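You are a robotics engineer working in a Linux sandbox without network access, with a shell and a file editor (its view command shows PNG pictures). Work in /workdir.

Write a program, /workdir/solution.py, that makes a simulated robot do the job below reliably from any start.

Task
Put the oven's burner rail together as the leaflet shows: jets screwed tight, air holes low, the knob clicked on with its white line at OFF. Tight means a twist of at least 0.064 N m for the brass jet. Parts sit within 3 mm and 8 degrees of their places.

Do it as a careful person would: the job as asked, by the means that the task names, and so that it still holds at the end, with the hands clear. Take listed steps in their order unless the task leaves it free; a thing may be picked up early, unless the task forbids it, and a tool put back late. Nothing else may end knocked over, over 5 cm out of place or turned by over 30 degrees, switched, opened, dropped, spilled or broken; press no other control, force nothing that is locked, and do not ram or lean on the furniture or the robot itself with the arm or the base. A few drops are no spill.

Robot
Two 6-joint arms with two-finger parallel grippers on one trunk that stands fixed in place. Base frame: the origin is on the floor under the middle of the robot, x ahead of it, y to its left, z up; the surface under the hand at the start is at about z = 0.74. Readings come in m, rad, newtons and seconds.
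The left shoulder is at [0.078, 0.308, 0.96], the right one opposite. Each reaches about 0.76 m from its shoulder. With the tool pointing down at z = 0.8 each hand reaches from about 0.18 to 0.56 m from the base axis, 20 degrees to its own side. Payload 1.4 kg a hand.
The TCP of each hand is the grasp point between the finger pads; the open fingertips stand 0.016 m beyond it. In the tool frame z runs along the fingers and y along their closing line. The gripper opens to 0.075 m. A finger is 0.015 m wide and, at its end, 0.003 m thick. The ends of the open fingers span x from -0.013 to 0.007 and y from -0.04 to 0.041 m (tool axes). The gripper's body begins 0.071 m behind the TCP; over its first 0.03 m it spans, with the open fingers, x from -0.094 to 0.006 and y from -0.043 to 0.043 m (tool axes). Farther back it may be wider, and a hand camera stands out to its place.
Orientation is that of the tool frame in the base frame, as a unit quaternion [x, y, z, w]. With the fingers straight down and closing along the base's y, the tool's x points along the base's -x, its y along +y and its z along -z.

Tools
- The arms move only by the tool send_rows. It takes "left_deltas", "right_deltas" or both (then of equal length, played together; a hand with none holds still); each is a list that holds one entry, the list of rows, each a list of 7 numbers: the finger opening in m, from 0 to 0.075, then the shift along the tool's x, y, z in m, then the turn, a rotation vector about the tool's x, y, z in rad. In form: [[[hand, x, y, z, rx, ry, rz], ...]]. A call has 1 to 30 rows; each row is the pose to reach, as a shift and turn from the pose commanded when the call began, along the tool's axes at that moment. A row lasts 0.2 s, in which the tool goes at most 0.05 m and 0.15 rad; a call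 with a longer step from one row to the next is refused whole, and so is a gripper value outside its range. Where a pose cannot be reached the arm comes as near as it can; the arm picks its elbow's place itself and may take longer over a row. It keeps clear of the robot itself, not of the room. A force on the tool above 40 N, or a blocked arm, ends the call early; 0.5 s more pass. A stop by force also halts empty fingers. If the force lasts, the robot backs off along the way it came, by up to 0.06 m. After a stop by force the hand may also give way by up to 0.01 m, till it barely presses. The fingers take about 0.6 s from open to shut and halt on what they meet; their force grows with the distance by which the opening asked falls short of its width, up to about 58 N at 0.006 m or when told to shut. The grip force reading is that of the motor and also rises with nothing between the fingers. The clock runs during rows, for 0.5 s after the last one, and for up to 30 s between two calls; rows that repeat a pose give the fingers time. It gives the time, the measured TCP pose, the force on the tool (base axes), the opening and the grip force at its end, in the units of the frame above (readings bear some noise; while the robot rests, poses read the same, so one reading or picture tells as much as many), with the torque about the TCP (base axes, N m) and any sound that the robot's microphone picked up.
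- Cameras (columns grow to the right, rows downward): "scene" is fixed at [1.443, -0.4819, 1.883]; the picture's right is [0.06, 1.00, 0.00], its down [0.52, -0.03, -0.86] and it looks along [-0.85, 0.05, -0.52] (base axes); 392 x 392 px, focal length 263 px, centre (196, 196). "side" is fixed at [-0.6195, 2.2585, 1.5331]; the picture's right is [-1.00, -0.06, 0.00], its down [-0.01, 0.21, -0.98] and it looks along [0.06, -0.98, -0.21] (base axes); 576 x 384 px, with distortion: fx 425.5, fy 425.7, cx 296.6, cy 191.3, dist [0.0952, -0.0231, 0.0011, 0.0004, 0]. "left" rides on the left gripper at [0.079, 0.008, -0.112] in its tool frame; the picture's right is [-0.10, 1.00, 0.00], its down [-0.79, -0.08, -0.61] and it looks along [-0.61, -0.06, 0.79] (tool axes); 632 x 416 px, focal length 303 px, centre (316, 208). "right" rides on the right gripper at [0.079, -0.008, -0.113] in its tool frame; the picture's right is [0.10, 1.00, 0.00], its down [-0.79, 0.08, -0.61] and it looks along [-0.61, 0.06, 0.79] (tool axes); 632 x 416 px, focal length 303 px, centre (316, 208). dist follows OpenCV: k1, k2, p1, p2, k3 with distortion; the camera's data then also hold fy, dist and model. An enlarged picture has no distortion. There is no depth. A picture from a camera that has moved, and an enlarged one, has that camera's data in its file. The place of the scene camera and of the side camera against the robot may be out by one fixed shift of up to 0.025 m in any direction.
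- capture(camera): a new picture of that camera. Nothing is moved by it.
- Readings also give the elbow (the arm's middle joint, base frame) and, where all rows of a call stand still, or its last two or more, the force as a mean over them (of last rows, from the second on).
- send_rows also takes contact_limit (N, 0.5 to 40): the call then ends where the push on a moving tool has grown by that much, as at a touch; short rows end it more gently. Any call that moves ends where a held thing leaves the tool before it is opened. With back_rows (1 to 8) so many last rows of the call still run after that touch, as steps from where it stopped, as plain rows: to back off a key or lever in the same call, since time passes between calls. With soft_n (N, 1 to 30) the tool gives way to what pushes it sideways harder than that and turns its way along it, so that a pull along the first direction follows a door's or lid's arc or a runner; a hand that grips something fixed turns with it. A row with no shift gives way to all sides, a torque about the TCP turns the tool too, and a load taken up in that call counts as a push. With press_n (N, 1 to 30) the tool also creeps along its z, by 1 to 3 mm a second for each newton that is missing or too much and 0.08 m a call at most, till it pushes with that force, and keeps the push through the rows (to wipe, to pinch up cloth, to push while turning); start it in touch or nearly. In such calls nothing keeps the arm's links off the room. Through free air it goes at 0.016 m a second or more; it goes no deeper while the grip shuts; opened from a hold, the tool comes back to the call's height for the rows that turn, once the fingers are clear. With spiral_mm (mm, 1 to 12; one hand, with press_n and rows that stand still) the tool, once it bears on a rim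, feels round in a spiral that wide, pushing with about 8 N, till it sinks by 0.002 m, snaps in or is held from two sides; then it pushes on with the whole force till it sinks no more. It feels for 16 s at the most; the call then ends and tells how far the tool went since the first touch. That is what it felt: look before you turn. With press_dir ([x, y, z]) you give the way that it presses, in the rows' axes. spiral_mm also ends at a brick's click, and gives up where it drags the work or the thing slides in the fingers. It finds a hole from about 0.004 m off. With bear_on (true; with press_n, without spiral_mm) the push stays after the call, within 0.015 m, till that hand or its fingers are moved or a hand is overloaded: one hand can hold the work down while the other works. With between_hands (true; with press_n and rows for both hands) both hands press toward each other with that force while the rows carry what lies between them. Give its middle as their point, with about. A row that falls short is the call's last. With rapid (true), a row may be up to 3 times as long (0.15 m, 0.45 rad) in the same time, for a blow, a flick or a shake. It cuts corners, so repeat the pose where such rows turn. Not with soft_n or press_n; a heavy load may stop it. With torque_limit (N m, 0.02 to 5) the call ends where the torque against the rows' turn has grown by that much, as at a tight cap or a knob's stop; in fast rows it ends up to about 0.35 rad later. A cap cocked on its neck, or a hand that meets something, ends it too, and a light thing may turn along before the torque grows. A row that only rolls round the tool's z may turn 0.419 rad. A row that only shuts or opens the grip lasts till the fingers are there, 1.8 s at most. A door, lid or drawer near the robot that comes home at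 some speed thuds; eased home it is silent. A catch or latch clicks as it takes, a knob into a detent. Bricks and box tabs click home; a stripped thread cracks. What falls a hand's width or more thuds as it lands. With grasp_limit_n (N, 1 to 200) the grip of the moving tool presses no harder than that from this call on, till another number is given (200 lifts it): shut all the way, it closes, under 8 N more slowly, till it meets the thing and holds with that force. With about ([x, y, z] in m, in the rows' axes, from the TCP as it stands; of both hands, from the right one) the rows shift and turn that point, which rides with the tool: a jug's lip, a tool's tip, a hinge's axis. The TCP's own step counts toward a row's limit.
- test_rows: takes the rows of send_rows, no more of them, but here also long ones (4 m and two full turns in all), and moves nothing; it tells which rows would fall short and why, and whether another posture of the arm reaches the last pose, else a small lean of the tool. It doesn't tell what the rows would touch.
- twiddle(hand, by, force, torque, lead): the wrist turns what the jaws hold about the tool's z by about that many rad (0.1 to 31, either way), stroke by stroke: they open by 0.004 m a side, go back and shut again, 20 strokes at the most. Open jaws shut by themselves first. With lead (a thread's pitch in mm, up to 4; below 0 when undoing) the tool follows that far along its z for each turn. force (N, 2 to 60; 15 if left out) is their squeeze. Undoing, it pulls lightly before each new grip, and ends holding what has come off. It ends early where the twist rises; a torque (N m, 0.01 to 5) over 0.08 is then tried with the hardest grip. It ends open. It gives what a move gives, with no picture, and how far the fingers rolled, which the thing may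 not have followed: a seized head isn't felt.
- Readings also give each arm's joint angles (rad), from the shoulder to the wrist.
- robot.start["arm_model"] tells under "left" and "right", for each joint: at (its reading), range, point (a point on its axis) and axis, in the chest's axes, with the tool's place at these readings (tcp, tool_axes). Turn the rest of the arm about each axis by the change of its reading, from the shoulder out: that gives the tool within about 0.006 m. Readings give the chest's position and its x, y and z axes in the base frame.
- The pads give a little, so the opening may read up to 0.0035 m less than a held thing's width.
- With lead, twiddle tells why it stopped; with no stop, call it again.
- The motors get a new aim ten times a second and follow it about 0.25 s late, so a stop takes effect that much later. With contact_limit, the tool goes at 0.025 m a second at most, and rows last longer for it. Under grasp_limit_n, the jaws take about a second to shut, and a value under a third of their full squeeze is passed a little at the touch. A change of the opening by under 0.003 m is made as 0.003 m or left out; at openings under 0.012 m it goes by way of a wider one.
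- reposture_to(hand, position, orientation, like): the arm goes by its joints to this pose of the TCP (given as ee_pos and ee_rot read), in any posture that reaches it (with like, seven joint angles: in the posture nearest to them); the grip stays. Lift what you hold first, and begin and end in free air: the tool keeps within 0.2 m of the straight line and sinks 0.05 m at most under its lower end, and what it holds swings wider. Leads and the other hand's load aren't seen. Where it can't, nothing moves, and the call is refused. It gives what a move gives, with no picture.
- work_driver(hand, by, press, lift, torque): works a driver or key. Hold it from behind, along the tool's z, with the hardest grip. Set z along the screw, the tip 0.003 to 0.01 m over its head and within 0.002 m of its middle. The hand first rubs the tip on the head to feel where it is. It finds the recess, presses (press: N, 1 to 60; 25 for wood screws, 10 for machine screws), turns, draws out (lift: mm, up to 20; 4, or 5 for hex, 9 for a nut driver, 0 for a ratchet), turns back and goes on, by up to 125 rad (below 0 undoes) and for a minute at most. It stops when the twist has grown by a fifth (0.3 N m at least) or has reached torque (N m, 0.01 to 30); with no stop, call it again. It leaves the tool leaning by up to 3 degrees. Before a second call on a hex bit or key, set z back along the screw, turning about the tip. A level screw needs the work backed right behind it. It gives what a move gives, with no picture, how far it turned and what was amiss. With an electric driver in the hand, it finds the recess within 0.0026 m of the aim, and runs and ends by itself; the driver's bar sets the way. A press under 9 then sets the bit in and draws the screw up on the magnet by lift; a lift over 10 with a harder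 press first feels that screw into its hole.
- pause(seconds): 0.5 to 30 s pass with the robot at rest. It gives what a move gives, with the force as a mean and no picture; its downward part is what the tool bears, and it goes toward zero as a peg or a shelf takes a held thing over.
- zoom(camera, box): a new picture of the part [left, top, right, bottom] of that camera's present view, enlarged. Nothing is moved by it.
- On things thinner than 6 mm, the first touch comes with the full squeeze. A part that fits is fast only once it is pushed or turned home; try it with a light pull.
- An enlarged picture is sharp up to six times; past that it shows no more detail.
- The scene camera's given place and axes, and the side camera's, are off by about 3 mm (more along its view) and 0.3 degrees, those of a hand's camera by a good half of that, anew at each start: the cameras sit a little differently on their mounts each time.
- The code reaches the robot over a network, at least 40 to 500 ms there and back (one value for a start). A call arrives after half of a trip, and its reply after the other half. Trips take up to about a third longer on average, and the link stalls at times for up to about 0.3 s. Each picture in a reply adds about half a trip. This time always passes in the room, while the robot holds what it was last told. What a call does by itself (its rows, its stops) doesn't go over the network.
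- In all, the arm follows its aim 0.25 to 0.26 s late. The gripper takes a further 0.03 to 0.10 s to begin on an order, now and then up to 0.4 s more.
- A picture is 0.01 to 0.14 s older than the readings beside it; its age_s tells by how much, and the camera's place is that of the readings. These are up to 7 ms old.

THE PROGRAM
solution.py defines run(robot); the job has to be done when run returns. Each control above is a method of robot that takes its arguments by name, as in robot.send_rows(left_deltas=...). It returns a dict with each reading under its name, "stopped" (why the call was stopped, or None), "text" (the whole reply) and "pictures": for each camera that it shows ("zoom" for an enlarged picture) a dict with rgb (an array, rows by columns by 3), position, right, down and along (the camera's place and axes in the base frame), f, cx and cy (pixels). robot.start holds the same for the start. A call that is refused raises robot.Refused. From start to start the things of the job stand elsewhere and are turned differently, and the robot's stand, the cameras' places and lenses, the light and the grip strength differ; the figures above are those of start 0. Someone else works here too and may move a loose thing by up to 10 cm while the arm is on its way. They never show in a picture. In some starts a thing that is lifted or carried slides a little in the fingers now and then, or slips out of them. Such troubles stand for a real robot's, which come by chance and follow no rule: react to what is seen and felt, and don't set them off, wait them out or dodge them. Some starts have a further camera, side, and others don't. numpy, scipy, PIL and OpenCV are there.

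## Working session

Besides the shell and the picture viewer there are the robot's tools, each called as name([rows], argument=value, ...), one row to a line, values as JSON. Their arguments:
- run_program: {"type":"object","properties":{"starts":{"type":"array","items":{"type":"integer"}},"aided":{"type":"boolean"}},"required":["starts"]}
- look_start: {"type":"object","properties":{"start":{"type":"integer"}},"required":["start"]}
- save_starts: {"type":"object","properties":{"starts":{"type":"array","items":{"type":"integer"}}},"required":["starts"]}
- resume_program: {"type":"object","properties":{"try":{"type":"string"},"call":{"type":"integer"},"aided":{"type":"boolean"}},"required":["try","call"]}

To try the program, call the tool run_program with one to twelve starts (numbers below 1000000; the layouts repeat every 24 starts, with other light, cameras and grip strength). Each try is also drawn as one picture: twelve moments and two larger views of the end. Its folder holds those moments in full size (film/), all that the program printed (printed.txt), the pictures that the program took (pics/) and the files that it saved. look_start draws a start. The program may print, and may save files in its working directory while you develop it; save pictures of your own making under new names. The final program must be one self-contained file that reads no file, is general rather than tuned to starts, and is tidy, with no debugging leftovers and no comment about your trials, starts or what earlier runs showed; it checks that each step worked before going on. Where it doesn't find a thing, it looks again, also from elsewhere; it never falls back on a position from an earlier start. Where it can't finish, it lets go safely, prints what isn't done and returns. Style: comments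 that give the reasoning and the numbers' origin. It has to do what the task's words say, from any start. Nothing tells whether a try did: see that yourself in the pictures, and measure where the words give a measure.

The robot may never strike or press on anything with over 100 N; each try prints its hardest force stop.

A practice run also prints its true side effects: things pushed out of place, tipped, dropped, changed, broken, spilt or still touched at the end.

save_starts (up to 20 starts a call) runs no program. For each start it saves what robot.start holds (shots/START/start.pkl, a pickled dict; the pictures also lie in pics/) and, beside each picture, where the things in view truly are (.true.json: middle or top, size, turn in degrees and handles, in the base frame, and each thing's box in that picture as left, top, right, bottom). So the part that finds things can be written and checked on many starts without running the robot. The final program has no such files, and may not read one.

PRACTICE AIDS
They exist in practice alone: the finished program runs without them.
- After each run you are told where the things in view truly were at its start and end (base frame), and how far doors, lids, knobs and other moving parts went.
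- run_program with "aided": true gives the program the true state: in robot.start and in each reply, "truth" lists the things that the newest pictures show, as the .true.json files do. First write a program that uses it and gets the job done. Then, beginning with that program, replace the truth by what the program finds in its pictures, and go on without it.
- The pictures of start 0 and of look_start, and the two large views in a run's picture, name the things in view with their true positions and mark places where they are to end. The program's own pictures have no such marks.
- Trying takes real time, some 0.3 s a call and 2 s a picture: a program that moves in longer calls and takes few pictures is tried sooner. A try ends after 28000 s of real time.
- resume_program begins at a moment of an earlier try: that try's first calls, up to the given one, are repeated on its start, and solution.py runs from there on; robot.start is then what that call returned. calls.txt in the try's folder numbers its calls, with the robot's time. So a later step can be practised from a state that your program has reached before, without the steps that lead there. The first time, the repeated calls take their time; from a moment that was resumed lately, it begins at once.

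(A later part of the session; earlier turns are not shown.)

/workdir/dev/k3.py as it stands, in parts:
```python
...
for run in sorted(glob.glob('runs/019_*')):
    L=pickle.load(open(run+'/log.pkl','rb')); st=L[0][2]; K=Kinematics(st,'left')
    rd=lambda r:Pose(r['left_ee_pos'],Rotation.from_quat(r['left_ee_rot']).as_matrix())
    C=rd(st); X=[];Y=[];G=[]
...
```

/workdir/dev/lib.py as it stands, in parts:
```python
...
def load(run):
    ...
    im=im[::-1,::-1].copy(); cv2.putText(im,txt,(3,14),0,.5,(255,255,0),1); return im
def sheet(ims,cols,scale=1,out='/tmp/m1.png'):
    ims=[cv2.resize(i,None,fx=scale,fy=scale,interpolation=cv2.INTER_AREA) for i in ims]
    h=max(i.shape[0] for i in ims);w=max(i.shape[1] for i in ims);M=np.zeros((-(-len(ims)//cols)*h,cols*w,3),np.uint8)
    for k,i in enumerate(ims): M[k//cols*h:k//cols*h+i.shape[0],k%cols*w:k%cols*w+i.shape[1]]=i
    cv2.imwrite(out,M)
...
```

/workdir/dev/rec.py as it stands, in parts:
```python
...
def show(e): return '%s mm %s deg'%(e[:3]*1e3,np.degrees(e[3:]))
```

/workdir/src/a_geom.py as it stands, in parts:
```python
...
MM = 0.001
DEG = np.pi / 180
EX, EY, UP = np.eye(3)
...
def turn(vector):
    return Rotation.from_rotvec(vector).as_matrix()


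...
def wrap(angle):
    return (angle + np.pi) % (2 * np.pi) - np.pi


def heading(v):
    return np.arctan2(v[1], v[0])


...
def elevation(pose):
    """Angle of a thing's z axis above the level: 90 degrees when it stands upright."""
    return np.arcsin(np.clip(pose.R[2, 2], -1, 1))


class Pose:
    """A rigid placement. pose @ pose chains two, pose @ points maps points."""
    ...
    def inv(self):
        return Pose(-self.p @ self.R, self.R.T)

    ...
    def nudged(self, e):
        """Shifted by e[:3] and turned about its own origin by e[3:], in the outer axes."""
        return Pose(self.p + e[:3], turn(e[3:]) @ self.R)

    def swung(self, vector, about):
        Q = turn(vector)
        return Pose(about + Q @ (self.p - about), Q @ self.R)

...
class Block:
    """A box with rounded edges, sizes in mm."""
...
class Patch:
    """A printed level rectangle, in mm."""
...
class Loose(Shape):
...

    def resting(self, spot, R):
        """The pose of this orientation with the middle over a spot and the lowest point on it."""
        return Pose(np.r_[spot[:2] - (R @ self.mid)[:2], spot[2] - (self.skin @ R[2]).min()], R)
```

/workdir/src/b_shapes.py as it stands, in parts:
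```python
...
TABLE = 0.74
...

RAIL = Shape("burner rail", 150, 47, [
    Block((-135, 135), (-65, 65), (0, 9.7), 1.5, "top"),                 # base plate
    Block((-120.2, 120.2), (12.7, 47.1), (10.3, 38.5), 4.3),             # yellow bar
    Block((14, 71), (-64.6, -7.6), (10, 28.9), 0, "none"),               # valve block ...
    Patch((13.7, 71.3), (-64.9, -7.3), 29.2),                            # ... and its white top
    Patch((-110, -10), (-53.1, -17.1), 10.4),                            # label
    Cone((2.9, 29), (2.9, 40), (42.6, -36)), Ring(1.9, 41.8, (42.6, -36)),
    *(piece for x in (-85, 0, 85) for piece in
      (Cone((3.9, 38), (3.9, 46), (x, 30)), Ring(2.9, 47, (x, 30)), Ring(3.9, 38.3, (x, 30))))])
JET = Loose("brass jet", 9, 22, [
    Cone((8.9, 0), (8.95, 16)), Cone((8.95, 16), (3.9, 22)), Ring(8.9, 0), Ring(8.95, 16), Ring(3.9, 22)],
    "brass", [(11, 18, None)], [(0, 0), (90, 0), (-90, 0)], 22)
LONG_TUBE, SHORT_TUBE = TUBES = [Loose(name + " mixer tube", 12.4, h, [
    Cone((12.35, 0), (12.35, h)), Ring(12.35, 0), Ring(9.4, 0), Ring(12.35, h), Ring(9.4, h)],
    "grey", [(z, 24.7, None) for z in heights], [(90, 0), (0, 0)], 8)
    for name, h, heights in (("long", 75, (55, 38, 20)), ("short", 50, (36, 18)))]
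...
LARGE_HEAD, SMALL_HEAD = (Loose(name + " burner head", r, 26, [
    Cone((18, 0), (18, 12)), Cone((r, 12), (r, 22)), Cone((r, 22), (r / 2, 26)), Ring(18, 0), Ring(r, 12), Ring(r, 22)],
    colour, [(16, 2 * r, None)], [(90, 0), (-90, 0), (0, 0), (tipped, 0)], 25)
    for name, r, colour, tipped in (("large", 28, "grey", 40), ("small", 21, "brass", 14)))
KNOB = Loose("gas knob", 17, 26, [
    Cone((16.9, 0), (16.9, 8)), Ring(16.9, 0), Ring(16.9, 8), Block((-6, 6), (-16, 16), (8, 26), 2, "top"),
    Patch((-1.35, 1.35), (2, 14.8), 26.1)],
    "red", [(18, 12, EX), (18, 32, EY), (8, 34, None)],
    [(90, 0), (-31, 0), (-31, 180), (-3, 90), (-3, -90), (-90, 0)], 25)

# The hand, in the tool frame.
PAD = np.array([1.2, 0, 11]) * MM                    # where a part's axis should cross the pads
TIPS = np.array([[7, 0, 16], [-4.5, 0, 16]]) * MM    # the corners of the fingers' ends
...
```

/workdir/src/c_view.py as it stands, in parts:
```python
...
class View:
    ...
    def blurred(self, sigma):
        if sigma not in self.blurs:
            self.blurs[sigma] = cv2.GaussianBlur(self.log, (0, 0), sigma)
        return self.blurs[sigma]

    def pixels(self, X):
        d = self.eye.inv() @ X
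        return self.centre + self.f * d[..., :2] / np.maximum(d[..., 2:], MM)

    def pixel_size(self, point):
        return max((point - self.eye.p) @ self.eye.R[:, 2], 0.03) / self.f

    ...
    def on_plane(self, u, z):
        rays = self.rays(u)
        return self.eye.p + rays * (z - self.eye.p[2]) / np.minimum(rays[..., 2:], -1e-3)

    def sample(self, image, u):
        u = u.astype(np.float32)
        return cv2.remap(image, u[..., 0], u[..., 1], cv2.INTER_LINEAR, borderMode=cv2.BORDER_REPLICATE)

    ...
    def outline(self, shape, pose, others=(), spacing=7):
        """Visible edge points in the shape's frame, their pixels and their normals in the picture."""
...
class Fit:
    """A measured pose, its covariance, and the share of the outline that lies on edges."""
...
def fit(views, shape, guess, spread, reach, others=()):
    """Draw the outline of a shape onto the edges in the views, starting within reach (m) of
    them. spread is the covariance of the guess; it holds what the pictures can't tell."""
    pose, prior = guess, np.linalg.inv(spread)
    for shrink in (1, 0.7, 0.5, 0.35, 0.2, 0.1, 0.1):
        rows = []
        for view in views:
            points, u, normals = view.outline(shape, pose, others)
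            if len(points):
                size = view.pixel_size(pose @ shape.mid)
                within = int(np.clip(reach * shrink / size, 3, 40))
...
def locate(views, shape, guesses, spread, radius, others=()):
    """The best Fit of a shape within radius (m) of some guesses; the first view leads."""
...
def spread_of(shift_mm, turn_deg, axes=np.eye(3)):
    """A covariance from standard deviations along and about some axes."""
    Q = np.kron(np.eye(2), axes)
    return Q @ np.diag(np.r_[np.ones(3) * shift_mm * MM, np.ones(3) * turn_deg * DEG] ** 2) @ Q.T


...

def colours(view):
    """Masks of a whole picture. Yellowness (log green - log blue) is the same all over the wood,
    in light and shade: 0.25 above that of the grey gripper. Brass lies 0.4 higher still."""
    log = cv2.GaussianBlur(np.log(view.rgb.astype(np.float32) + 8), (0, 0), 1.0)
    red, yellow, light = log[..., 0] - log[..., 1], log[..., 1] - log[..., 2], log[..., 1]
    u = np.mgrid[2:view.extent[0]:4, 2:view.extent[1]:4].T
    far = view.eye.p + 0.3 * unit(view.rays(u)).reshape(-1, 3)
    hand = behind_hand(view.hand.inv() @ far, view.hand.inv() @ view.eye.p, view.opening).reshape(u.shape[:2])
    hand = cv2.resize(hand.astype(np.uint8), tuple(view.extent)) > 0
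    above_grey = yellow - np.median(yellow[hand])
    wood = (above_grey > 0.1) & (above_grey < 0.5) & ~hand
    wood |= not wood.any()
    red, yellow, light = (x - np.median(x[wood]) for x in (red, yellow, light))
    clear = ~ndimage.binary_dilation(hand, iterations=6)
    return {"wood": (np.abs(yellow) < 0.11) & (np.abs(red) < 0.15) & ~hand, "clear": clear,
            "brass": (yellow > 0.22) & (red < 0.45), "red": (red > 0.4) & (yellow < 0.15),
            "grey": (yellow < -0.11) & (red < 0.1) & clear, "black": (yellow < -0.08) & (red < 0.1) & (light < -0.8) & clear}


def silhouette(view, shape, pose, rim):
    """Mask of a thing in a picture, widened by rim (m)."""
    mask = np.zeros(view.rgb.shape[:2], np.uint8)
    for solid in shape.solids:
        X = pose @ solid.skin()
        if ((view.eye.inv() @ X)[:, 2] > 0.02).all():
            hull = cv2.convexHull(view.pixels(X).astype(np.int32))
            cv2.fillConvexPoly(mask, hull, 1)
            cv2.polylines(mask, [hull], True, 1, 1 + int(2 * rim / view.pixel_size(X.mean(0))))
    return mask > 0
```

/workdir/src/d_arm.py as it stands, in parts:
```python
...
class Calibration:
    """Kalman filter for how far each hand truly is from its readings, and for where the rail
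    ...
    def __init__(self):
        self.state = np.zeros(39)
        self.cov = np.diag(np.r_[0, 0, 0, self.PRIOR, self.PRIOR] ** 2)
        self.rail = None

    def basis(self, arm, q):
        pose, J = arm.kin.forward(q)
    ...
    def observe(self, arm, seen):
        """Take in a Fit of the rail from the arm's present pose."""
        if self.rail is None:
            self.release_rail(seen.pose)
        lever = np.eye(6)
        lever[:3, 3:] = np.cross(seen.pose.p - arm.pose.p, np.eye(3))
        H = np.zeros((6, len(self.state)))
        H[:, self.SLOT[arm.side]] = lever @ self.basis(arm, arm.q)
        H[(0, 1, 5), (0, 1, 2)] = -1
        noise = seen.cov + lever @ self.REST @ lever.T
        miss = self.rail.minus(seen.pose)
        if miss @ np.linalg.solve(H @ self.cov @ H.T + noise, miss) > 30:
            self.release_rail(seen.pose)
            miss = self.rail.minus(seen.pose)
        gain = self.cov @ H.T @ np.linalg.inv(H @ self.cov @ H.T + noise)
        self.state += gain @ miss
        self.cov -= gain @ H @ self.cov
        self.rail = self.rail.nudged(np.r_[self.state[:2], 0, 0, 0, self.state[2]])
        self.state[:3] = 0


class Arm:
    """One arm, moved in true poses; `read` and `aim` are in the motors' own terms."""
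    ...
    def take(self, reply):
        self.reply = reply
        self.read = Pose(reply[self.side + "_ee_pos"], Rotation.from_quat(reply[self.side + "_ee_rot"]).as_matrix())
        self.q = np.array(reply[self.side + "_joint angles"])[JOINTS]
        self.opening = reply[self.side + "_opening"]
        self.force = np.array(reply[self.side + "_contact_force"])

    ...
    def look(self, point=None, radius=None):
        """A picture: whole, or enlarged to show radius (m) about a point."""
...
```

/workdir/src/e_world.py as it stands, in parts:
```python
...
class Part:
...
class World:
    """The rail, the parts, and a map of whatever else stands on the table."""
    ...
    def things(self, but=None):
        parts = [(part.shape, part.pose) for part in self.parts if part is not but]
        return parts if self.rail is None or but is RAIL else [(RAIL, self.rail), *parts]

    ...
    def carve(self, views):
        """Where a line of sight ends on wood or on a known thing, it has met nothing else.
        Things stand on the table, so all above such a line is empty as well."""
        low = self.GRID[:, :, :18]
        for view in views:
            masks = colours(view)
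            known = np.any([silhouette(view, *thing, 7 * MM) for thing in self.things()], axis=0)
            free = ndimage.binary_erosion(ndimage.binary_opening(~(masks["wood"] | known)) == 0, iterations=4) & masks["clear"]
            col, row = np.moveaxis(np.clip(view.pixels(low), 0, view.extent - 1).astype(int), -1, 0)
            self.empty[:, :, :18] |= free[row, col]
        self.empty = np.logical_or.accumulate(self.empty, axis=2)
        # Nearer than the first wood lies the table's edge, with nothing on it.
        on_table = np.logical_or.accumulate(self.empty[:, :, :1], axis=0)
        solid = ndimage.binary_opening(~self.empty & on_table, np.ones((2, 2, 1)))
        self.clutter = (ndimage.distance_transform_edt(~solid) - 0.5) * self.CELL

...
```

```bash
cd /workdir; python3 - <<'E'
import re
s=open('src/b_shapes.py').read()
s=s.replace('''    Patch((-110, -10), (-53.1, -17.1), 10.4),                            # label
''','''    Patch((-110, -10), (-53.1, -17.1), 10.4),                            # label
    Block((-136, -120), (22, 38), (15, 32), 0, "none"),                  # brass inlet
    Block((38, 47), (-8, 13), (15, 26), 0, "none"),                      # brass pipe to the valve
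''')
s=s.replace('''    def resting(self''','''    def resting(self''')
s=s.replace('''
# The hand, in the tool frame.''','''KIT = {JET: 3, LONG_TUBE: 2, SHORT_TUBE: 1, LARGE_HEAD: 2, SMALL_HEAD: 1, KNOB: 1}

# The hand, in the tool frame.''')
open('src/b_shapes.py','w').write(s)
s=open('src/c_view.py').read()
s=s.replace('''def silhouette(view, shape, pose, rim):
    """Mask of a thing in a picture, widened by rim (m)."""
    mask = np.zeros(view.rgb.shape[:2], np.uint8)
    for solid in shape.solids:
''','''def silhouette(view, solids, pose, rim):
    """Mask of a thing in a picture, widened by rim (m)."""
    mask = np.zeros(view.rgb.shape[:2], np.uint8)
    for solid in solids:
''')
s+='''

def blobs(view, colour, things, sizes):
    """The pixels of each patch of a colour that no known thing explains, that lies among wood
    or known things, and that is from sizes[0] to sizes[1] (m) long."""
    masks = colours(view)
    known = erased = np.zeros(view.rgb.shape[:2], bool)
    for shape, pose in things:
        known = known | silhouette(view, shape.solids, pose, 5 * MM)
        # On the rail's dark plate, brass and red still stand out.
        erased = erased | silhouette(view, shape.solids[shape is RAIL and colour != "grey":], pose, 5 * MM)
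    mask = ndimage.binary_closing(masks[colour] & masks["clear"] & ~erased, iterations=2)
    labels, count = ndimage.label(ndimage.binary_opening(ndimage.binary_fill_holes(mask)))
    for label in range(1, count + 1):
        blob = labels == label
        u = np.argwhere(blob)[:, ::-1].astype(float)
        point = view.on_plane(u.mean(0), TABLE + 0.02)
        length = np.ptp(u, axis=0).max() * view.pixel_size(point)
        if sizes[0] < length < sizes[1] and 0.1 < point[0] < 0.85 and -0.55 < point[1] < 0.75:
            around = ndimage.binary_dilation(blob, iterations=8) & ~ndimage.binary_dilation(blob, iterations=3) & masks["clear"]
            if shape_is_large(sizes) or (masks["wood"] | known)[around].mean() > 0.5:
                yield u
'''
s=s.replace("shape_is_large(sizes) or ","not things or ")
s=s.replace("def colours(view):","@functools.lru_cache(8)\ndef colours(view):")
s+='''

def lying_at(shape, rests, spot):
    """The poses in which a part may rest at a spot: every 10 degrees of heading, where that shows."""
    return [shape.resting(spot, turn(UP * a) @ turn(EY * (np.pi / 2 - rise)) @ turn(UP * spin)) for rise, spin in rests
            for a in ([0] if shape.round and abs(rise) > 1.5 else np.arange(0, 180 if shape in TUBES else 360, 10) * DEG)]
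'''
open('src/c_view.py','w').write(s)
s=open('src/e_world.py').read()
s=s.replace("silhouette(view, *thing, 7 * MM) for thing in self.things()","silhouette(view, shape.solids, pose, 7 * MM) for shape, pose in self.things()")
open('src/e_world.py','w').write(s)
E
cat > src/g_scout.py <<'E'


# ---------------------------------------------------------------------------- finding things

GOOD = 0.5   # a thing that is there matches by 0.6 to 0.9, a wrong one by 0.4 at the most


class Scout:
    """Keeps the world up to date from the pictures of a hand that stands still."""

    def __init__(self, world):
        self.world, self.calibration = world, world.calibration

    def missing(self):
        return [shape for shape, count in KIT.items() if sum(part.shape is shape for part in self.world.parts) < count]

    def find_rail(self, view):
        """The rail from scratch: the long yellow patch gives its line, the outline tells which way round."""
        best = Fit(None)
        for u in blobs(view, "brass", [], (0.1, 0.3)):
            X = view.on_plane(u, TABLE + 0.03)
            along = heading(np.linalg.eigh(np.cov(X.T))[1][:, -1])
            for flip in (0, np.pi):
                axes = [turn(UP * (along + flip + a)) for a in np.arange(-12, 13, 3) * DEG]
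                guesses = [Pose(X.mean(0) - R @ (0, 0.03, 0.03), R) for R in axes]
                found = locate([view], RAIL, guesses, spread_of(np.array([40, 40, 12]), 3.5), 0.08)
                best = max(best, found, key=lambda f: f.match)
        return best

    def sight_rail(self, arm, views, others=None):
        """The rail's Fit in these views, or None. The calibration learns from it, which moves the
        hand's true pose; the views and the Fit are moved along."""
        rail, seen = self.world.rail, Fit(None)
        others = self.world.things(RAIL) if others is None else others
        if rail is not None:
            if len(views[0].outline(RAIL, rail, others)[0]) * 7 * views[0].pixel_size(rail.p) < 0.5:
                return None   # under half a metre of its edges is in view
            rough = arm.side not in self.calibration.sighted
            guesses = [rail.nudged(np.r_[0, 0, 0, 0, 0, a * DEG]) for a in ((0, -3, 3, -6, 6, -9, 9) if rough else (0, -2, 2))]
            seen = locate(views, RAIL, guesses, spread_of(30 if rough else 10, 3), 0.06 if rough else 0.025, others)
        if seen.match < GOOD:
            seen = self.find_rail(views[0])
        if seen.match < GOOD:
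            return None
        before = arm.pose
        self.calibration.observe(arm, seen)
        change = arm.pose @ before.inv()
        for view in views:
            view.eye, view.hand = change @ view.eye, change @ view.hand
        seen.pose = change @ seen.pose
        return seen

    def measure(self, view, part, radius=0.015):
        """A Fit of a resting part near where it was."""
        turns = [0] if part.shape.round and abs(elevation(part.pose)) > 75 * DEG else [0, -8, 8, -16, 16]
        guesses = [part.pose.swung(UP * a * DEG, part.mid) for a in turns]
        return locate([view], part.shape, guesses, RESTING, radius, self.world.things(part))

    def identify(self, view, spots, thorough, radius):
        """Add the part that best matches at these spots, given by shape, if any does."""
        fits = {}
        for shape, spot in spots.items():
            floor = self.world.floor(spot)
            for rests in (shape.rests[:1], shape.rests[1:])[:1 + (thorough or shape is JET)]:
                found = locate([view], shape, lying_at(shape, rests, np.r_[spot[:2], floor]), RESTING, radius, self.world.things())
                if found.count > 25 and found.match > fits.get(shape, Fit(None, match=GOOD)).match:
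                    fits[shape] = found
        if fits:
            shape = max(fits, key=lambda shape: fits[shape].match)
            part = Part(shape, fits[shape].pose)
            # Two things can't be in one place, and the same one is seen up to 25 mm apart from two sides.
            twins = [other for other in self.world.parts if other.shape is shape and np.linalg.norm(other.mid - part.mid) < 0.025]
            if shape in self.missing() and not twins:
                self.world.parts.append(part)
                DEBUG('found', shape.name, fits[shape].match, part)
                return part

    def discover(self, arm, view, thorough):
        """Take a close look at each unexplained patch in the colour of a missing part."""
        for colour in ("red", "brass", "grey"):
            for u in blobs(view, colour, self.world.things(), (8 * MM, 85 * MM)):
                shapes = [shape for shape in KIT if shape.colour == colour]
                if set(shapes) & set(self.missing()):
                    # Steel mirrors the wood, so of an upright tube only the mouth shows as grey.
                    spots = {shape: view.on_plane(u.mean(0), TABLE + (shape.height if shape in TUBES else 0.015)) for shape in shapes}
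                    self.identify(arm.look(view.on_plane(u.mean(0), TABLE + 0.03), 0.06), spots, thorough, 0.02)


RESTING = spread_of(np.array([12, 12, 4]), np.array([1.5, 1.5, 5]))
E
python3 - <<'E'
s=open('/workdir/src/d_arm.py').read()
s=s.replace("        self.rail = None\n\n    def basis","        self.rail, self.sighted = None, set()\n\n    def basis")
s=s.replace('''        """Take in a Fit of the rail from the arm's present pose."""
''','''        """Take in a Fit of the rail from the arm's present pose."""
        self.sighted.add(arm.side)
''')
open('/workdir/src/d_arm.py','w').write(s)
E
cat > dev/off.py <<'E'
import pickle,sys,glob,json,time
for f in sorted(glob.glob('/workdir/src/[a-h]_*.py')): exec(compile(open(f).read(),f,'exec'))
np.set_printoptions(linewidth=200,suppress=True,precision=1)
def DEBUG(*a): pass
class Fake:
    """plays whole pictures of a log; zoom by resampling"""
    def __init__(s,run):
        s.L=pickle.load(open(run+'/log.pkl','rb')); s.start=s.L[0][2]; s.nz=0
    def stops(s):
        last=s.start
        for k,a,r in s.L[1:]:
            if k=='note': continue
            if 'left_ee_pos' in r: last=r
            if k=='capture': s.pic=r['pictures'][a['camera']]; yield a['camera'],last
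    def capture(s,camera): return {'pictures':{camera:s.pic}}
    def zoom(s,camera,box):
        s.nz+=1
        p=s.pic;l,t,r,b=box;k=632/(r-l)
        im=cv2.resize(p['rgb'][t:b,l:r],None,fx=k,fy=k,interpolation=cv2.INTER_CUBIC)
        return {'pictures':{'zoom':dict(p,rgb=im,f=p['f']*k,cx=(p['cx']-l)*k,cy=(p['cy']-t)*k)}}
def truth(start):
    th={}
    for f in glob.glob(f'/workdir/shots/{start%24}/pics/*.true.json'):
        for t in json.load(open(f))['things']: th[(t['name'],tuple(t.get('centre',t.get('top'))))]=t
    return list(th.values())
def draw(view,items,txt=''):
    im=view.rgb[...,::-1].copy()
    for shape,pose in items:
        for p in view.outline(shape,pose,[(s,q) for s,q in items if q is not pose],spacing=5)[1]: cv2.circle(im,(int(p[0]*8),int(p[1]*8)),5,(0,255,0),-1,cv2.LINE_AA,3)
    im=im[::-1,::-1].copy(); cv2.putText(im,txt,(3,14),0,.5,(255,255,0),1); return im
def sheet(ims,cols,scale=1,out='/tmp/m1.png'):
    ims=[cv2.resize(i,None,fx=scale,fy=scale,interpolation=cv2.INTER_AREA) for i in ims]
    h=max(i.shape[0] for i in ims);w=max(i.shape[1] for i in ims);M=np.zeros((-(-len(ims)//cols)*h,cols*w,3),np.uint8)
    for k,i in enumerate(ims): M[k//cols*h:k//cols*h+i.shape[0],k%cols*w:k%cols*w+i.shape[1]]=i
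    cv2.imwrite(out,M)
def surveyed(st,verbose=False):
    R=Fake(f'/workdir/runs/020_start{st}'); cal=Calibration(); W=World(cal); S=Scout(W); A={s:Arm(R,s,cal) for s in('left','right')}
    views=[];o=''
    for side,last in R.stops():
        arm=A[side]; arm.take(last); v=arm.look(); F=S.sight_rail(arm,[v]); o+=' %.2f'%(F.match if F else 0)
        if side in cal.sighted: S.discover(arm,v,False); views.append(v)
    return R,W,A,views,o
E
cat > dev/t1.py <<'E'
exec(open('/workdir/dev/off.py').read())
M={}
def DEBUG(k,n,m,p): M[p]=m
for st in map(int,sys.argv[1:]):
    t0=time.time(); R,W,A,views,o=surveyed(st); T=truth(st)
    r=[t for t in T if t['name']=='burner rail'][0]
    print(st,'rail',o,'err',(W.rail.p[:2]-r['centre'][:2])*1e3,'%.1f'%(wrap(heading(W.rail.R[:,0])-r['yaw']*DEG)/DEG),'zooms',R.nz,'t %.0f'%(time.time()-t0),'missing',[s.name for s in Scout(W).missing()])
    o=''
    for p in W.parts:
        t=min((t for t in T if t['name']==p.shape.name),key=lambda t:np.linalg.norm(t['centre']-p.mid),default=None)
        o+=' %s %.2f %s'%(''.join(w[:2] for w in p.shape.name.split()),M[p],np.round((p.mid-t['centre'])*1e3).astype(int).tolist() if t else None)
    print('    ',o.replace(', ',','))
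    if len(sys.argv)==2: sheet([draw(v,W.things()) for v in views],3,.8)
E
export OMP_NUM_THREADS=1; (python3 dev/t1.py 50 54 55 56 57 58 > /tmp/o1 2>&1 &  python3 dev/t1.py 59 62 63 64 65 69 > /tmp/o2 2>&1; wait); cat /tmp/o1 /tmp/o2
```

```text
50 rail  0.77 0.83 0.78 0.78 0.76 0.78 0.71 0.80 err [-11.4   0.7] -0.4 zooms 24 t 9 missing ['brass jet']
      smbuhe 0.53 [13,1,-2] lomitu 0.62 [-9,-5,1] gakn 0.59 [-8,-6,-5] brje 0.61 [-9,-3,-4] labuhe 0.69 [-9,-5,-1] lomitu 0.73 [-11,-3,2] labuhe 0.57 [-9,-4,0] brje 0.51 [-12,-1,-1] shmitu 0.70 [-12,-2,2]
54 rail  0.72 0.72 0.70 0.00 0.77 0.74 0.68 0.80 err [-3.7 -2.8] -0.1 zooms 54 t 11 missing ['brass jet']
      labuhe 0.91 [-3,-2,-2] shmitu 0.61 [4,-2,-3] lomitu 0.52 [-4,2,-1] labuhe 0.52 [0,-1,-2] brje 0.57 [0,0,-4] smbuhe 0.56 [4,1,-4] brje 0.51 [0,-3,-1] gakn 0.66 [-3,-1,-3] lomitu 0.52 [-6,0,0]
55 rail  0.70 0.72 0.67 0.00 0.70 0.68 0.00 0.00 err [4.2 3.4] 1.2 zooms 18 t 6 missing ['brass jet']
      gakn 0.61 [3,1,0] smbuhe 0.58 [5,-1,-1] brje 0.56 [5,5,-7] brje 0.51 [2,5,-4] lomitu 0.69 [2,2,2] labuhe 0.63 [6,1,-2] labuhe 0.63 [8,0,-3] lomitu 0.64 [5,1,-1] shmitu 0.55 [4,0,-2]
56 rail  0.72 0.68 0.69 0.00 0.69 0.67 0.68 0.00 err [-4.1  0.6] -0.2 zooms 42 t 9 missing ['brass jet', 'long mixer tube', 'short mixer tube', 'small burner head']
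      gakn 0.52 [2,2,2] labuhe 0.52 [8,-1,-5] labuhe 0.55 [-5,-1,-2]
57 rail  0.87 0.89 0.82 0.86 0.78 0.77 0.82 0.91 err [-7.5 -2. ] -0.5 zooms 34 t 8 missing []
      lomitu 0.72 [-2,-5,3] lomitu 0.53 [-2,-10,2] brje 0.52 [-8,-8,-3] brje 0.59 [-8,-8,-3] shmitu 0.79 [-8,-6,3] gakn 0.66 [-13,-4,1] brje 0.56 [-11,-7,-2] labuhe 0.73 [-5,-3,-1] smbuhe 0.63 [-9,0,1] labuhe 0.90 [-9,0,0]
58 rail  0.79 0.74 0.71 0.00 0.77 0.75 0.74 0.00 err [-4.  -2.8] 0.0 zooms 66 t 12 missing ['brass jet', 'long mixer tube']
      gakn 0.57 [1,-5,-5] smbuhe 0.52 [-5,-4,-3] lomitu 0.53 [-6,-3,1] labuhe 0.53 [-5,-5,-4] brje 0.53 [-2,0,-4] brje 0.55 [-3,0,-2] labuhe 0.70 [-3,-2,-1] shmitu 0.58 [-6,3,-1]
59 rail  0.80 0.91 0.80 0.77 0.74 0.83 0.74 0.80 err [-7.  -5.7] -1.4 zooms 19 t 7 missing ['brass jet']
      gakn 0.68 [0,-5,-1] shmitu 0.72 [0,-4,0] lomitu 0.77 [1,-4,0] labuhe 0.56 [0,-3,1] brje 0.67 [1,-2,-3] brje 0.63 [0,-4,-4] lomitu 0.53 [-121,-249,1] labuhe 0.56 [-2,-3,0] smbuhe 0.51 [-12,-2,0]
62 rail  0.78 0.68 0.76 0.77 0.72 0.62 0.70 0.67 err [  4.8 -11.9] -2.0 zooms 55 t 12 missing ['brass jet', 'long mixer tube', 'small burner head']
      labuhe 0.60 [-13,-12,-4] shmitu 0.67 [8,-10,-2] gakn 0.56 [5,-4,1] lomitu 0.62 [8,-6,-3] labuhe 0.92 [-4,-3,-4]
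63 rail  0.81 0.83 0.78 0.00 0.65 0.69 0.61 0.00 err [-10.6   2.4] -0.7 zooms 40 t 10 missing ['brass jet', 'small burner head']
      brje 0.53 [-3,4,-2] shmitu 0.65 [-7,3,0] lomitu 0.67 [-5,2,1] labuhe 0.58 [-4,4,1] lomitu 0.78 [-5,2,-1] labuhe 0.60 [-8,4,-3] gakn 0.57 [-12,6,-6]
64 rail  0.73 0.73 0.79 0.00 0.86 0.80 0.00 0.00 err [-2.7 -5.7] -0.4 zooms 44 t 9 missing []
      gakn 0.62 [6,-8,-5] brje 0.64 [1,0,-5] smbuhe 0.55 [2,-3,-1] labuhe 0.58 [4,-2,2] labuhe 0.53 [11,-7,-5] lomitu 0.51 [1,-2,0] brje 0.61 [0,-1,-2] brje 0.62 [1,0,-3] lomitu 0.62 [-284,-233,1] shmitu 0.58 [-3,3,-2]
65 rail  0.72 0.68 0.64 0.00 0.80 0.73 0.71 0.00 err [-4.8  1.9] 0.7 zooms 111 t 18 missing []
      smbuhe 0.55 [5,-2,-1] lomitu 0.53 [-20,4,1] labuhe 0.52 [16,-1,-4] gakn 0.64 [-1,5,-4] brje 0.52 [-42,-108,1] brje 0.52 [-2,6,-4] labuhe 0.55 [-1,3,-1] lomitu 0.51 [50,-819,5] brje 0.57 [-1,5,-4] shmitu 0.51 [-4,10,-2]
69 rail  0.76 0.83 0.75 0.77 0.74 0.75 0.75 0.73 err [-11.4  -4.9] -1.4 zooms 68 t 13 missing ['brass jet', 'long mixer tube', 'small burner head', 'gas knob']
      lomitu 0.65 [0,2,-1] labuhe 0.52 [1,2,0] shmitu 0.54 [0,2,-1] labuhe 0.50 [2,-3,-5] brje 0.50 [-8,1,-5]
```

```bash
cd /workdir; cat > dev/t2.py <<'E'
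exec(open('/workdir/dev/off.py').read())
ims=[]
for a in sys.argv[1:]:
    st,ks=a.split(':'); R,W,A,views,o=surveyed(int(st))
    for k in ks:
        v=views[int(k)]; im=v.rgb[...,::-1].copy()
        for c,col in(('red',(255,0,255)),('brass',(0,255,0)),('grey',(255,255,0))):
            for u in blobs(v,c,[(RAIL,W.rail)],(8*MM,85*MM)):
                cv2.rectangle(im,tuple(u.min(0).astype(int)-2),tuple(u.max(0).astype(int)+2),col,1)
        ims.append(im[::-1,::-1])
sheet(ims,3,.8)
E
python3 dev/t2.py 65:014 56:236 59:0 64:1 62:3
```

```text
(no output)
```

View /tmp/m1.png

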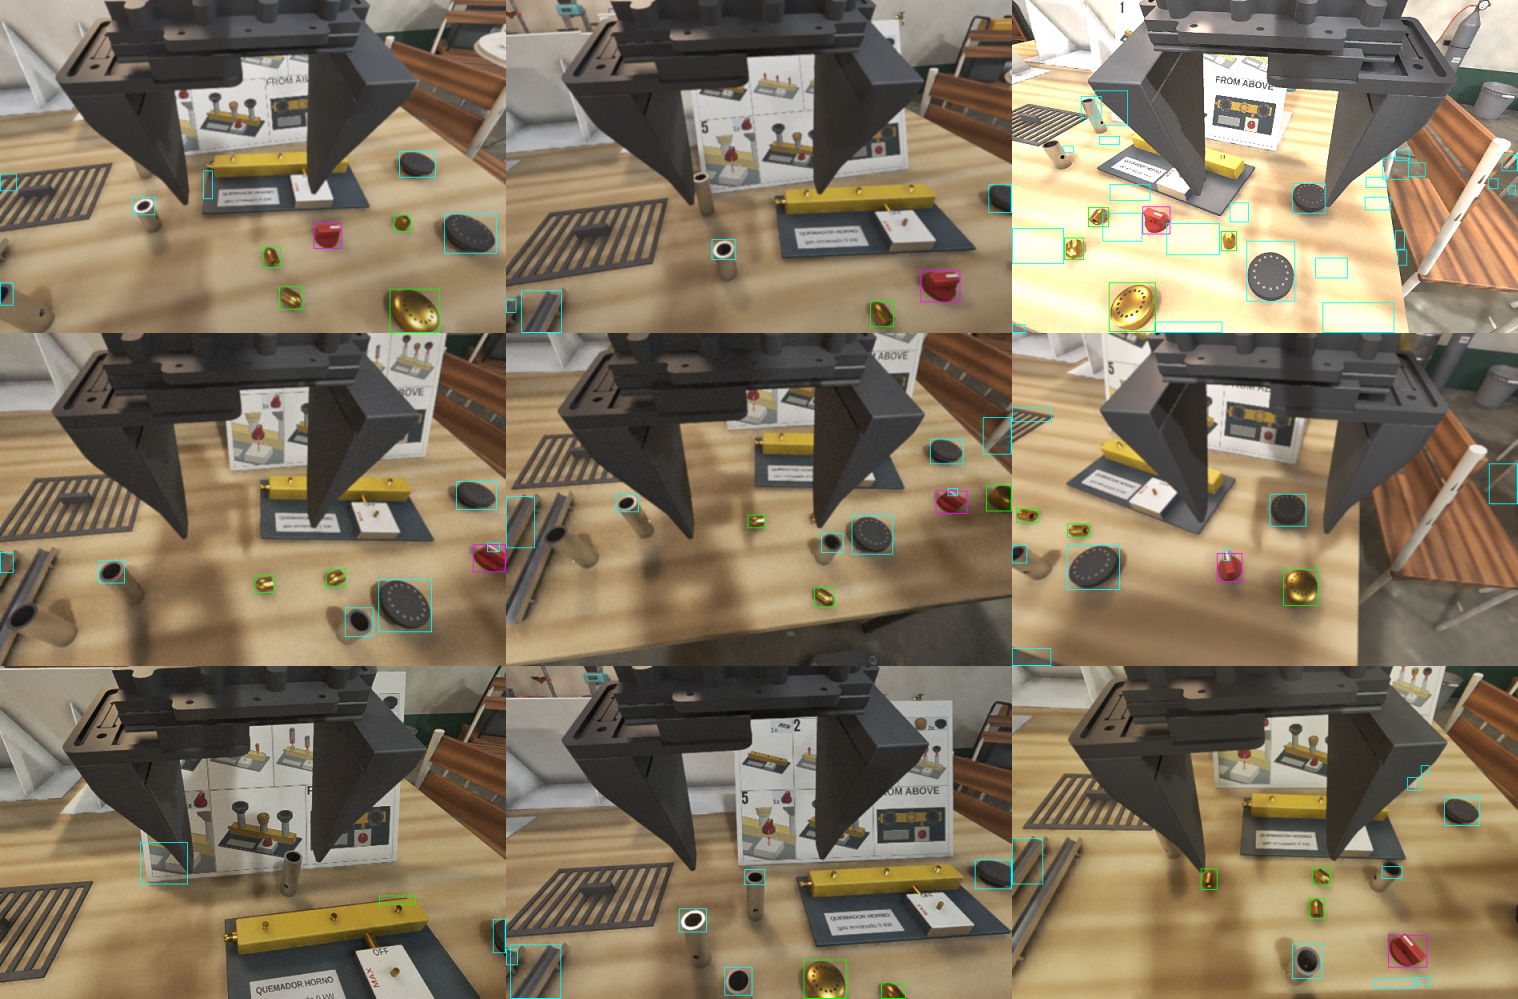

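```bash
cd /workdir; python3 - <<'E'
s=open('src/c_view.py').read()
a=s.index('    clear = ~ndimage.binary_dilation(hand'); b=s.index('def silhouette')
s=s[:a]+'''    clear = ~ndimage.binary_dilation(hand, iterations=6)
    glare = (view.rgb[..., 0] > 240) & (above_grey > 0.03) & (yellow < 0)   # overexposed wood loses its colour
    return {"wood": ((np.abs(yellow) < 0.11) & (np.abs(red) < 0.15) | glare) & ~hand, "clear": clear,
            "brass": (yellow > 0.22) & (red < 0.45), "red": (red > 0.4) & (yellow < 0.15),
            "grey": (yellow < -0.11) & (red < 0.1) & (light < -0.25)}


'''+s[b:]
s=s.replace('''def lying_at(''','''def mouths(view, things):
    """Pixels at which the dark bore of an upright tube may show. Steel mirrors the wood, so colour
    doesn't find it; but redrawn as seen from above, the bore is a dark circle of known size."""
    cell, bore = 1.5 * MM, 9.4 * MM
    X = np.array([0.12, -0.5, TABLE + 0.06]) + cell * np.moveaxis(np.mgrid[:450, :800, :1][..., 0], 0, -1)
    u = view.pixels(X)
    clear = colours(view)["clear"].copy()
    for shape, pose in things:
        if shape is not RAIL:
            clear &= ~silhouette(view, shape.solids, pose, 3 * MM)
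    flat = view.sample(view.blurred(0.9), u).mean(-1)
    slope = np.array(np.gradient(flat))
    slope /= np.hypot(np.hypot(*slope), 0.04)
    offsets = np.mgrid[-9:10, -9:10] * cell
    ring = np.exp(-0.5 * ((np.hypot(*offsets) - bore) / (0.6 * cell)) ** 2)
    score = sum(cv2.filter2D(g, -1, ring * d / bore / ring.sum()) for g, d in zip(slope, offsets))
    score *= view.sample(clear.astype(np.float32), u) * ((u > 0) & (u < view.extent)).all(-1)
    peaks = (score > 0.6) & (score == ndimage.maximum_filter(score, 15))
    DEBUG('mouths', X[peaks], score[peaks], None)
    return u[peaks]


def lying_at(''')
open('src/c_view.py','w').write(s)
E
cat > dev/t3.py <<'E'
exec(open('/workdir/dev/off.py').read())
for st in map(int,sys.argv[1:]):
    R=Fake(f'/workdir/runs/020_start{st}'); cal=Calibration(); W=World(cal); S=Scout(W); A={s:Arm(R,s,cal) for s in('left','right')}
    T=truth(st); tubes=[t for t in T if 'tube' in t['name']]; hit=[[] for t in tubes]; false=[]; nb={c:[0,0] for c in('red','brass','grey')}; seen={}
    def DEBUG(k,X,sc,_):
        for x,s in zip(X,sc):
            d=[np.linalg.norm(v.on_plane(v.pixels(x),t['foot_top_z'][1])[:2]-t['centre'][:2]) for t in tubes]
            (hit[np.argmin(d)] if min(d)<.025 else false).append(round(float(s),2))
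    for side,last in R.stops():
        arm=A[side]; arm.take(last); v=arm.look(); S.sight_rail(arm,[v]); mouths(v,W.things())
        for c in nb:
            for u in blobs(v,c,W.things(),(8*MM,85*MM)):
                d=[np.linalg.norm(v.on_plane(u.mean(0),t['centre'][2] if 'tube' not in t['name'] else t['foot_top_z'][1])[:2]-t['centre'][:2]) for t in T]; k=np.argmin(d)
                nb[c][int(d[k]>.025)]+=1
                if d[k]<.025: seen[k]=seen.get(k,0)+1
    print(st,hit,'false',false,nb,[seen.get(k,0) for k,t in enumerate(T) if any(w in t['name'] for w in('jet','head','knob'))])
E
export OMP_NUM_THREADS=1; (python3 dev/t3.py 50 54 55 56 57 58 > /tmp/o1 2>&1 &  python3 dev/t3.py 59 62 63 64 65 69 > /tmp/o2 2>&1; wait); cat /tmp/o1 /tmp/o2 | tr -d "' "
```

```text
50[[0.7,0.98],[0.94],[0.97,0.98,0.98,0.85,0.99]]false[0.6,0.62,0.74,0.75,0.71,0.61,0.63,0.73,0.61,0.64,0.64,0.72,0.83,0.62,0.8,0.65,0.62,0.65,0.75,0.72,0.63,0.63,0.72,0.66,0.67,0.63,0.83,0.64,0.64,0.78,0.61,0.71,0.65,0.64,0.62,0.63,0.6,0.67,0.75,0.61,0.7,0.67,0.61,0.72,0.6,0.66,0.66,0.61,0.66,0.62,0.82,0.86,0.61,0.62,0.6,0.63,0.64,0.65,0.6,0.69,0.78,0.63,0.61,0.64,0.61,0.77,0.66,0.66,0.61,0.71,0.61,0.78,0.62,0.75,0.63,0.61,0.64,0.67,0.61,0.62,0.64,0.8,0.6,0.61,0.7,0.69,0.61,0.77,0.71,0.65,0.74,0.65,0.64,0.74,0.66,0.61,0.62,0.75,0.62,0.66,0.61,0.64,0.73]{red:[5,0],brass:[14,0],grey:[15,24]}[4,7,5,2,2,3,5]
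54[[0.96,0.99,1.0,0.97,0.97],[0.95,1.0,0.98,1.0],[0.95,0.99,0.97,0.75,0.61]]false[0.74,0.73,0.85,0.82,0.66,0.61,0.66,0.7,0.85,0.73,0.66,0.78,0.7,0.62,0.62,0.62,0.61,0.7,0.61,0.65,0.64,0.6,0.66,0.64,0.77,0.75,0.65,0.69,0.68,0.62,0.65,0.61,0.66,0.63,0.61,0.6,0.75,0.66,0.69,0.64,0.69,0.69,0.62,0.8,0.86,0.63,0.62,0.64,0.69,0.81,0.64,0.78,0.6,0.69,0.64,0.6,0.69,0.62,0.61,0.75,0.6,0.62,0.64,0.66,0.81,0.63,0.74,0.72,0.67,0.8,0.68,0.62,0.69,0.75,0.67,0.61,0.61,0.71,0.63,0.63,0.68,0.69,0.69,0.69,0.61,0.88,0.64,0.61,0.76,0.61,0.66,0.64,0.66,0.65,0.72,0.64,0.65,0.62,0.65,0.69,0.71,0.62,0.67,0.61,0.68,0.69,0.6,0.64,0.67,0.78,0.65,0.62,0.72,0.68,0.68,0.8,0.82,0.66,0.62,0.62,0.64,0.63,0.62,0.62,0.72,0.67,0.72,0.7,0.66,0.74]{red:[2,2],brass:[22,0],grey:[23,28]}[6,5,6,5,7,5,2]
55[[0.99,0.62,0.96,0.6,0.99,0.99,0.99,0.98],[0.98,0.84],[0.96,0.98,0.99,0.97,0.99,0.99]]false[0.64,0.68,0.69,0.67,0.7,0.76,0.7,0.63,0.64,0.67,0.64,0.64,0.62,0.62,0.61,0.71,0.63,0.67,0.61,0.65,0.73,0.63,0.69,0.66,0.67,0.72,0.87,0.73,0.69,0.72,0.72,0.77,0.6,0.68,0.69,0.68,0.61,0.6,0.62,0.61,0.69,0.68,0.66,0.65,0.66,0.73,0.69,0.64,0.67,0.62,0.65,0.67,0.68,0.65,0.61,0.6,0.62,0.78,0.79,0.7,0.67,0.64,0.66,0.62,0.63,0.63,0.61,0.67,0.61,0.7,0.65,0.73,0.6,0.63,0.64,0.64,0.75,0.65,0.61,0.64,0.62,0.62,0.77,0.79,0.68,0.75,0.72,0.61,0.67,0.63,0.77,0.74,0.74,0.65,0.62,0.72]{red:[6,0],brass:[20,0],grey:[21,41]}[6,6,6,4,5,5,6]
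56[[0.97,0.99],[0.99,0.81,1.0,0.78,0.99],[0.99,1.0]]false[0.61,0.67,0.71,0.67,0.66,0.71,0.71,0.69,0.64,0.61,0.73,0.63,0.75,0.65,0.72,0.85,0.75,0.7,0.63,0.68,0.69,0.82,0.84,0.67,0.68,0.61,0.63,0.63,0.62,0.68,0.69,0.63,0.69,0.82,0.62,0.75,0.64,0.67,0.62,0.75,0.73,0.64,0.65,0.65,0.64,0.67,0.68,0.79,0.75,0.69,0.7,0.71,0.62,0.63,0.76,0.71,0.6,0.6,0.7,0.65,0.71,0.7,0.62,0.63,0.61,0.69,0.62,0.78,0.75,0.65,0.62,0.75,0.73,0.63,0.68,0.83,0.67,0.68,0.63,0.65,0.74,0.79,0.66,0.71,0.69,0.67,0.66,0.67,0.78,0.65,0.6,0.63,0.72,0.67,0.69,0.78,0.6,0.77,0.74,0.82,0.63,0.6,0.66,0.63,0.7,0.66,0.78,0.69,0.78,0.77,0.79,0.62,0.61]{red:[6,1],brass:[14,0],grey:[18,22]}[5,3,7,4,5,2,6]
57[[0.9,0.97,0.99],[0.97,0.98,0.74],[0.96,1.0,0.98,0.97]]false[0.64,0.72,0.6,0.63,0.68,0.62,0.62,0.64,0.62,0.72,0.77,0.62,0.7,0.64,0.61,0.64,0.71,0.7,0.72,0.69,0.69,0.72,0.65,0.67,0.62,0.7,0.66,0.6,0.68,0.61,0.73,0.74,0.75,0.62,0.77,0.63,0.74,0.65,0.69,0.64,0.65,0.64,0.74,0.66,0.68,0.63,0.82,0.62,0.67,0.64,0.62,0.65,0.63,0.72,0.62,0.69,0.81,0.62,0.6,0.67,0.64,0.6,0.67,0.84,0.61,0.7,0.71,0.76,0.65,0.71,0.61,0.62,0.72,0.64,0.7,0.75,0.61,0.75,0.72,0.66,0.68,0.6]{red:[3,0],brass:[13,0],grey:[12,25]}[2,2,2,4,3,4,3]
58[[0.94,0.61,0.99,0.62],[0.98,0.87,0.99],[0.99,0.67,0.99]]false[0.63,0.79,0.82,0.81,0.65,0.74,0.64,0.75,0.61,0.72,0.66,0.64,0.63,0.63,0.62,0.75,0.63,0.65,0.61,0.64,0.66,0.72,0.66,0.74,0.8,0.61,0.7,0.67,0.62,0.69,0.63,0.67,0.63,0.61,0.76,0.73,0.61,0.74,0.63,0.77,0.77,0.69,0.66,0.62,0.61,0.82,0.66,0.68,0.66,0.63,0.6,0.74,0.73,0.76,0.64,0.61,0.84,0.69,0.67,0.63,0.64,0.6,0.68,0.6,0.75,0.6,0.71,0.65,0.77,0.6,0.61,0.61,0.65,0.85,0.61,0.69,0.63,0.69,0.67,0.65,0.67,0.6,0.69,0.61,0.6,0.77,0.62,0.62,0.61,0.65,0.63,0.68,0.65,0.65,0.61,0.6,0.62,0.6,0.64,0.68,0.65,0.6,0.63,0.66,0.61,0.62,0.69]{red:[6,1],brass:[23,0],grey:[11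,31]}[3,6,2,6,6,5,6]
59[[0.65,0.93],[0.67,0.99,0.99],[0.99,0.97,1.0,0.99]]false[0.71,0.66,0.64,0.6,0.63,0.76,0.61,0.7,0.63,0.61,0.74,0.89,0.66,0.63,0.84,0.62,0.62,0.6,0.61,0.63,0.69,0.61,0.61,0.73,0.65,0.64,0.68,0.77,0.62,0.76,0.65,0.69,0.68,0.73,0.81,0.78,0.67,0.64,0.72,0.61,0.64,0.78,0.66,0.67,0.64,0.66,0.62,0.64,0.62,0.65,0.81,0.79,0.62,0.74,0.7,0.65,0.61,0.66,0.61,0.72,0.79,0.65,0.63,0.64,0.65,0.71,0.67,0.69,0.67,0.63,0.71,0.67,0.6,0.65,0.71,0.61,0.62,0.76,0.68,0.63,0.75,0.62,0.6,0.62,0.61,0.63,0.64,0.68,0.72,0.6,0.75,0.62,0.63,0.77,0.77,0.62,0.6]{red:[4,0],brass:[9,1],grey:[16,22]}[3,2,7,1,2,4,5]
62[[0.93,0.99],[0.97,0.99,0.94,1.0,0.98],[0.95]]false[0.7,0.74,0.76,0.64,0.62,0.69,0.64,0.61,0.6,0.65,0.63,0.73,0.65,0.85,0.87,0.6,0.67,0.61,0.68,0.75,0.64,0.6,0.65,0.66,0.63,0.61,0.65,0.6,0.64,0.75,0.65,0.64,0.6,0.77,0.74,0.72,0.69,0.71,0.67,0.68,0.62,0.6,0.77,0.65,0.74,0.7,0.6,0.66,0.63,0.65,0.66,0.64,0.62,0.64,0.73,0.72,0.61,0.61,0.82,0.69,0.63,0.73,0.76,0.74,0.6,0.7,0.61,0.66,0.61,0.68,0.68,0.73,0.72,0.71,0.73,0.6,0.7,0.84,0.61,0.63,0.64,0.72,0.62,0.61,0.67,0.68,0.66,0.71,0.64,0.65,0.66,0.67,0.79,0.66,0.74,0.63,0.8,0.71,0.67,0.66,0.61,0.64,0.63,0.73,0.68,0.78,0.62,0.64,0.62,0.65,0.82,0.67,0.73,0.62]{red:[3,3],brass:[11,0],grey:[15,26]}[2,2,7,2,3,4,3]
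63[[0.98,0.98,0.99,0.99],[0.96,0.8],[0.97,0.99,0.99]]false[0.64,0.65,0.75,0.7,0.69,0.68,0.62,0.64,0.6,0.73,0.65,0.65,0.65,0.71,0.72,0.6,0.67,0.62,0.78,0.61,0.66,0.65,0.6,0.62,0.63,0.65,0.73,0.65,0.68,0.76,0.67,0.69,0.62,0.64,0.67,0.78,0.61,0.7,0.61,0.63,0.68,0.7,0.64,0.64,0.76,0.62,0.62,0.63,0.71,0.61,0.76,0.67,0.67,0.61,0.78,0.72,0.87,0.6,0.68,0.7,0.79,0.62,0.61,0.62,0.8,0.63,0.75,0.77,0.76,0.84,0.69,0.65,0.76,0.66,0.65,0.76,0.62,0.64,0.6,0.63,0.64,0.63,0.69,0.66,0.61,0.6,0.62,0.65,0.82,0.73,0.68,0.64,0.9,0.66,0.64,0.62,0.61,0.74,0.72,0.62,0.67,0.73,0.74,0.63]{red:[2,1],brass:[25,1],grey:[22,39]}[5,5,6,7,6,7,2]
64[[0.63,0.99,0.98,0.96,0.93],[0.71,0.9,0.74,0.83,0.99,0.98],[1.0,0.99,0.95]]false[0.73,0.6,0.65,0.68,0.69,0.61,0.79,0.79,0.61,0.68,0.66,0.6,0.62,0.64,0.62,0.65,0.62,0.62,0.65,0.65,0.79,0.75,0.79,0.62,0.64,0.64,0.8,0.67,0.63,0.6,0.63,0.64,0.61,0.71,0.64,0.64,0.67,0.63,0.82,0.66,0.66,0.61,0.67,0.67,0.79,0.66,0.62,0.65,0.61,0.7,0.63,0.61,0.75,0.62,0.67,0.8,0.62,0.64,0.64,0.62,0.65,0.75,0.69,0.62,0.65,0.71,0.61,0.65,0.62,0.63,0.65,0.62,0.63,0.65,0.67,0.64,0.66,0.69,0.78,0.62,0.73,0.62,0.64,0.7,0.64,0.62,0.73,0.63]{red:[6,0],brass:[22,1],grey:[24,31]}[7,6,6,3,7,6,6]
65[[0.96,0.91],[0.81,0.76,0.63,0.62,0.98,0.97],[0.76,1.0,0.91]]false[0.6,0.73,0.77,0.67,0.81,0.61,0.72,0.74,0.67,0.68,0.68,0.71,0.7,0.63,0.6,0.65,0.65,0.64,0.61,0.81,0.61,0.61,0.62,0.69,0.64,0.82,0.72,0.61,0.63,0.61,0.64,0.74,0.69,0.69,0.63,0.66,0.63,0.75,0.6,0.76,0.63,0.69,0.67,0.65,0.65,0.63,0.69,0.74,0.65,0.62,0.62,0.71,0.61,0.61,0.71,0.74,0.68,0.63,0.78,0.68,0.62,0.68,0.72,0.64,0.67,0.68,0.77,0.73,0.76,0.65,0.61,0.74,0.65,0.63,0.63,0.64,0.61,0.61,0.78,0.6,0.62,0.69,0.64,0.75,0.63,0.71,0.6,0.78,0.6,0.73,0.74,0.64,0.66,0.71,0.74,0.61,0.64]{red:[6,2],brass:[26,0],grey:[22,48]}[7,7,6,6,7,6,6]
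69[[0.96,0.63,0.99,0.99,0.99],[0.96,0.83,0.75],[0.66,0.92,0.99]]false[0.68,0.63,0.64,0.75,0.73,0.64,0.64,0.63,0.75,0.64,0.64,0.64,0.64,0.65,0.72,0.73,0.78,0.8,0.69,0.63,0.6,0.61,0.68,0.68,0.69,0.65,0.64,0.63,0.61,0.67,0.65,0.62,0.79,0.69,0.62,0.75,0.62,0.67,0.64,0.79,0.73,0.65,0.61,0.73,0.66,0.63,0.64,0.69,0.72,0.7,0.69,0.64,0.61,0.63,0.61,0.62,0.66,0.73,0.74,0.62,0.63,0.67,0.74,0.69,0.78,0.71,0.6,0.78,0.75,0.68,0.73,0.86,0.64,0.61,0.75,0.65,0.64,0.64,0.86,0.72,0.7,0.79,0.7,0.69,0.76,0.66,0.76,0.63,0.62,0.62,0.67,0.76,0.73,0.75,0.69,0.73,0.61,0.61,0.76,0.68,0.77,0.6,0.6,0.62,0.77,0.75,0.79,0.71,0.61,0.61]{red:[3,2],brass:[24,1],grey:[16,27]}[4,6,4,7,5,6,3]
```

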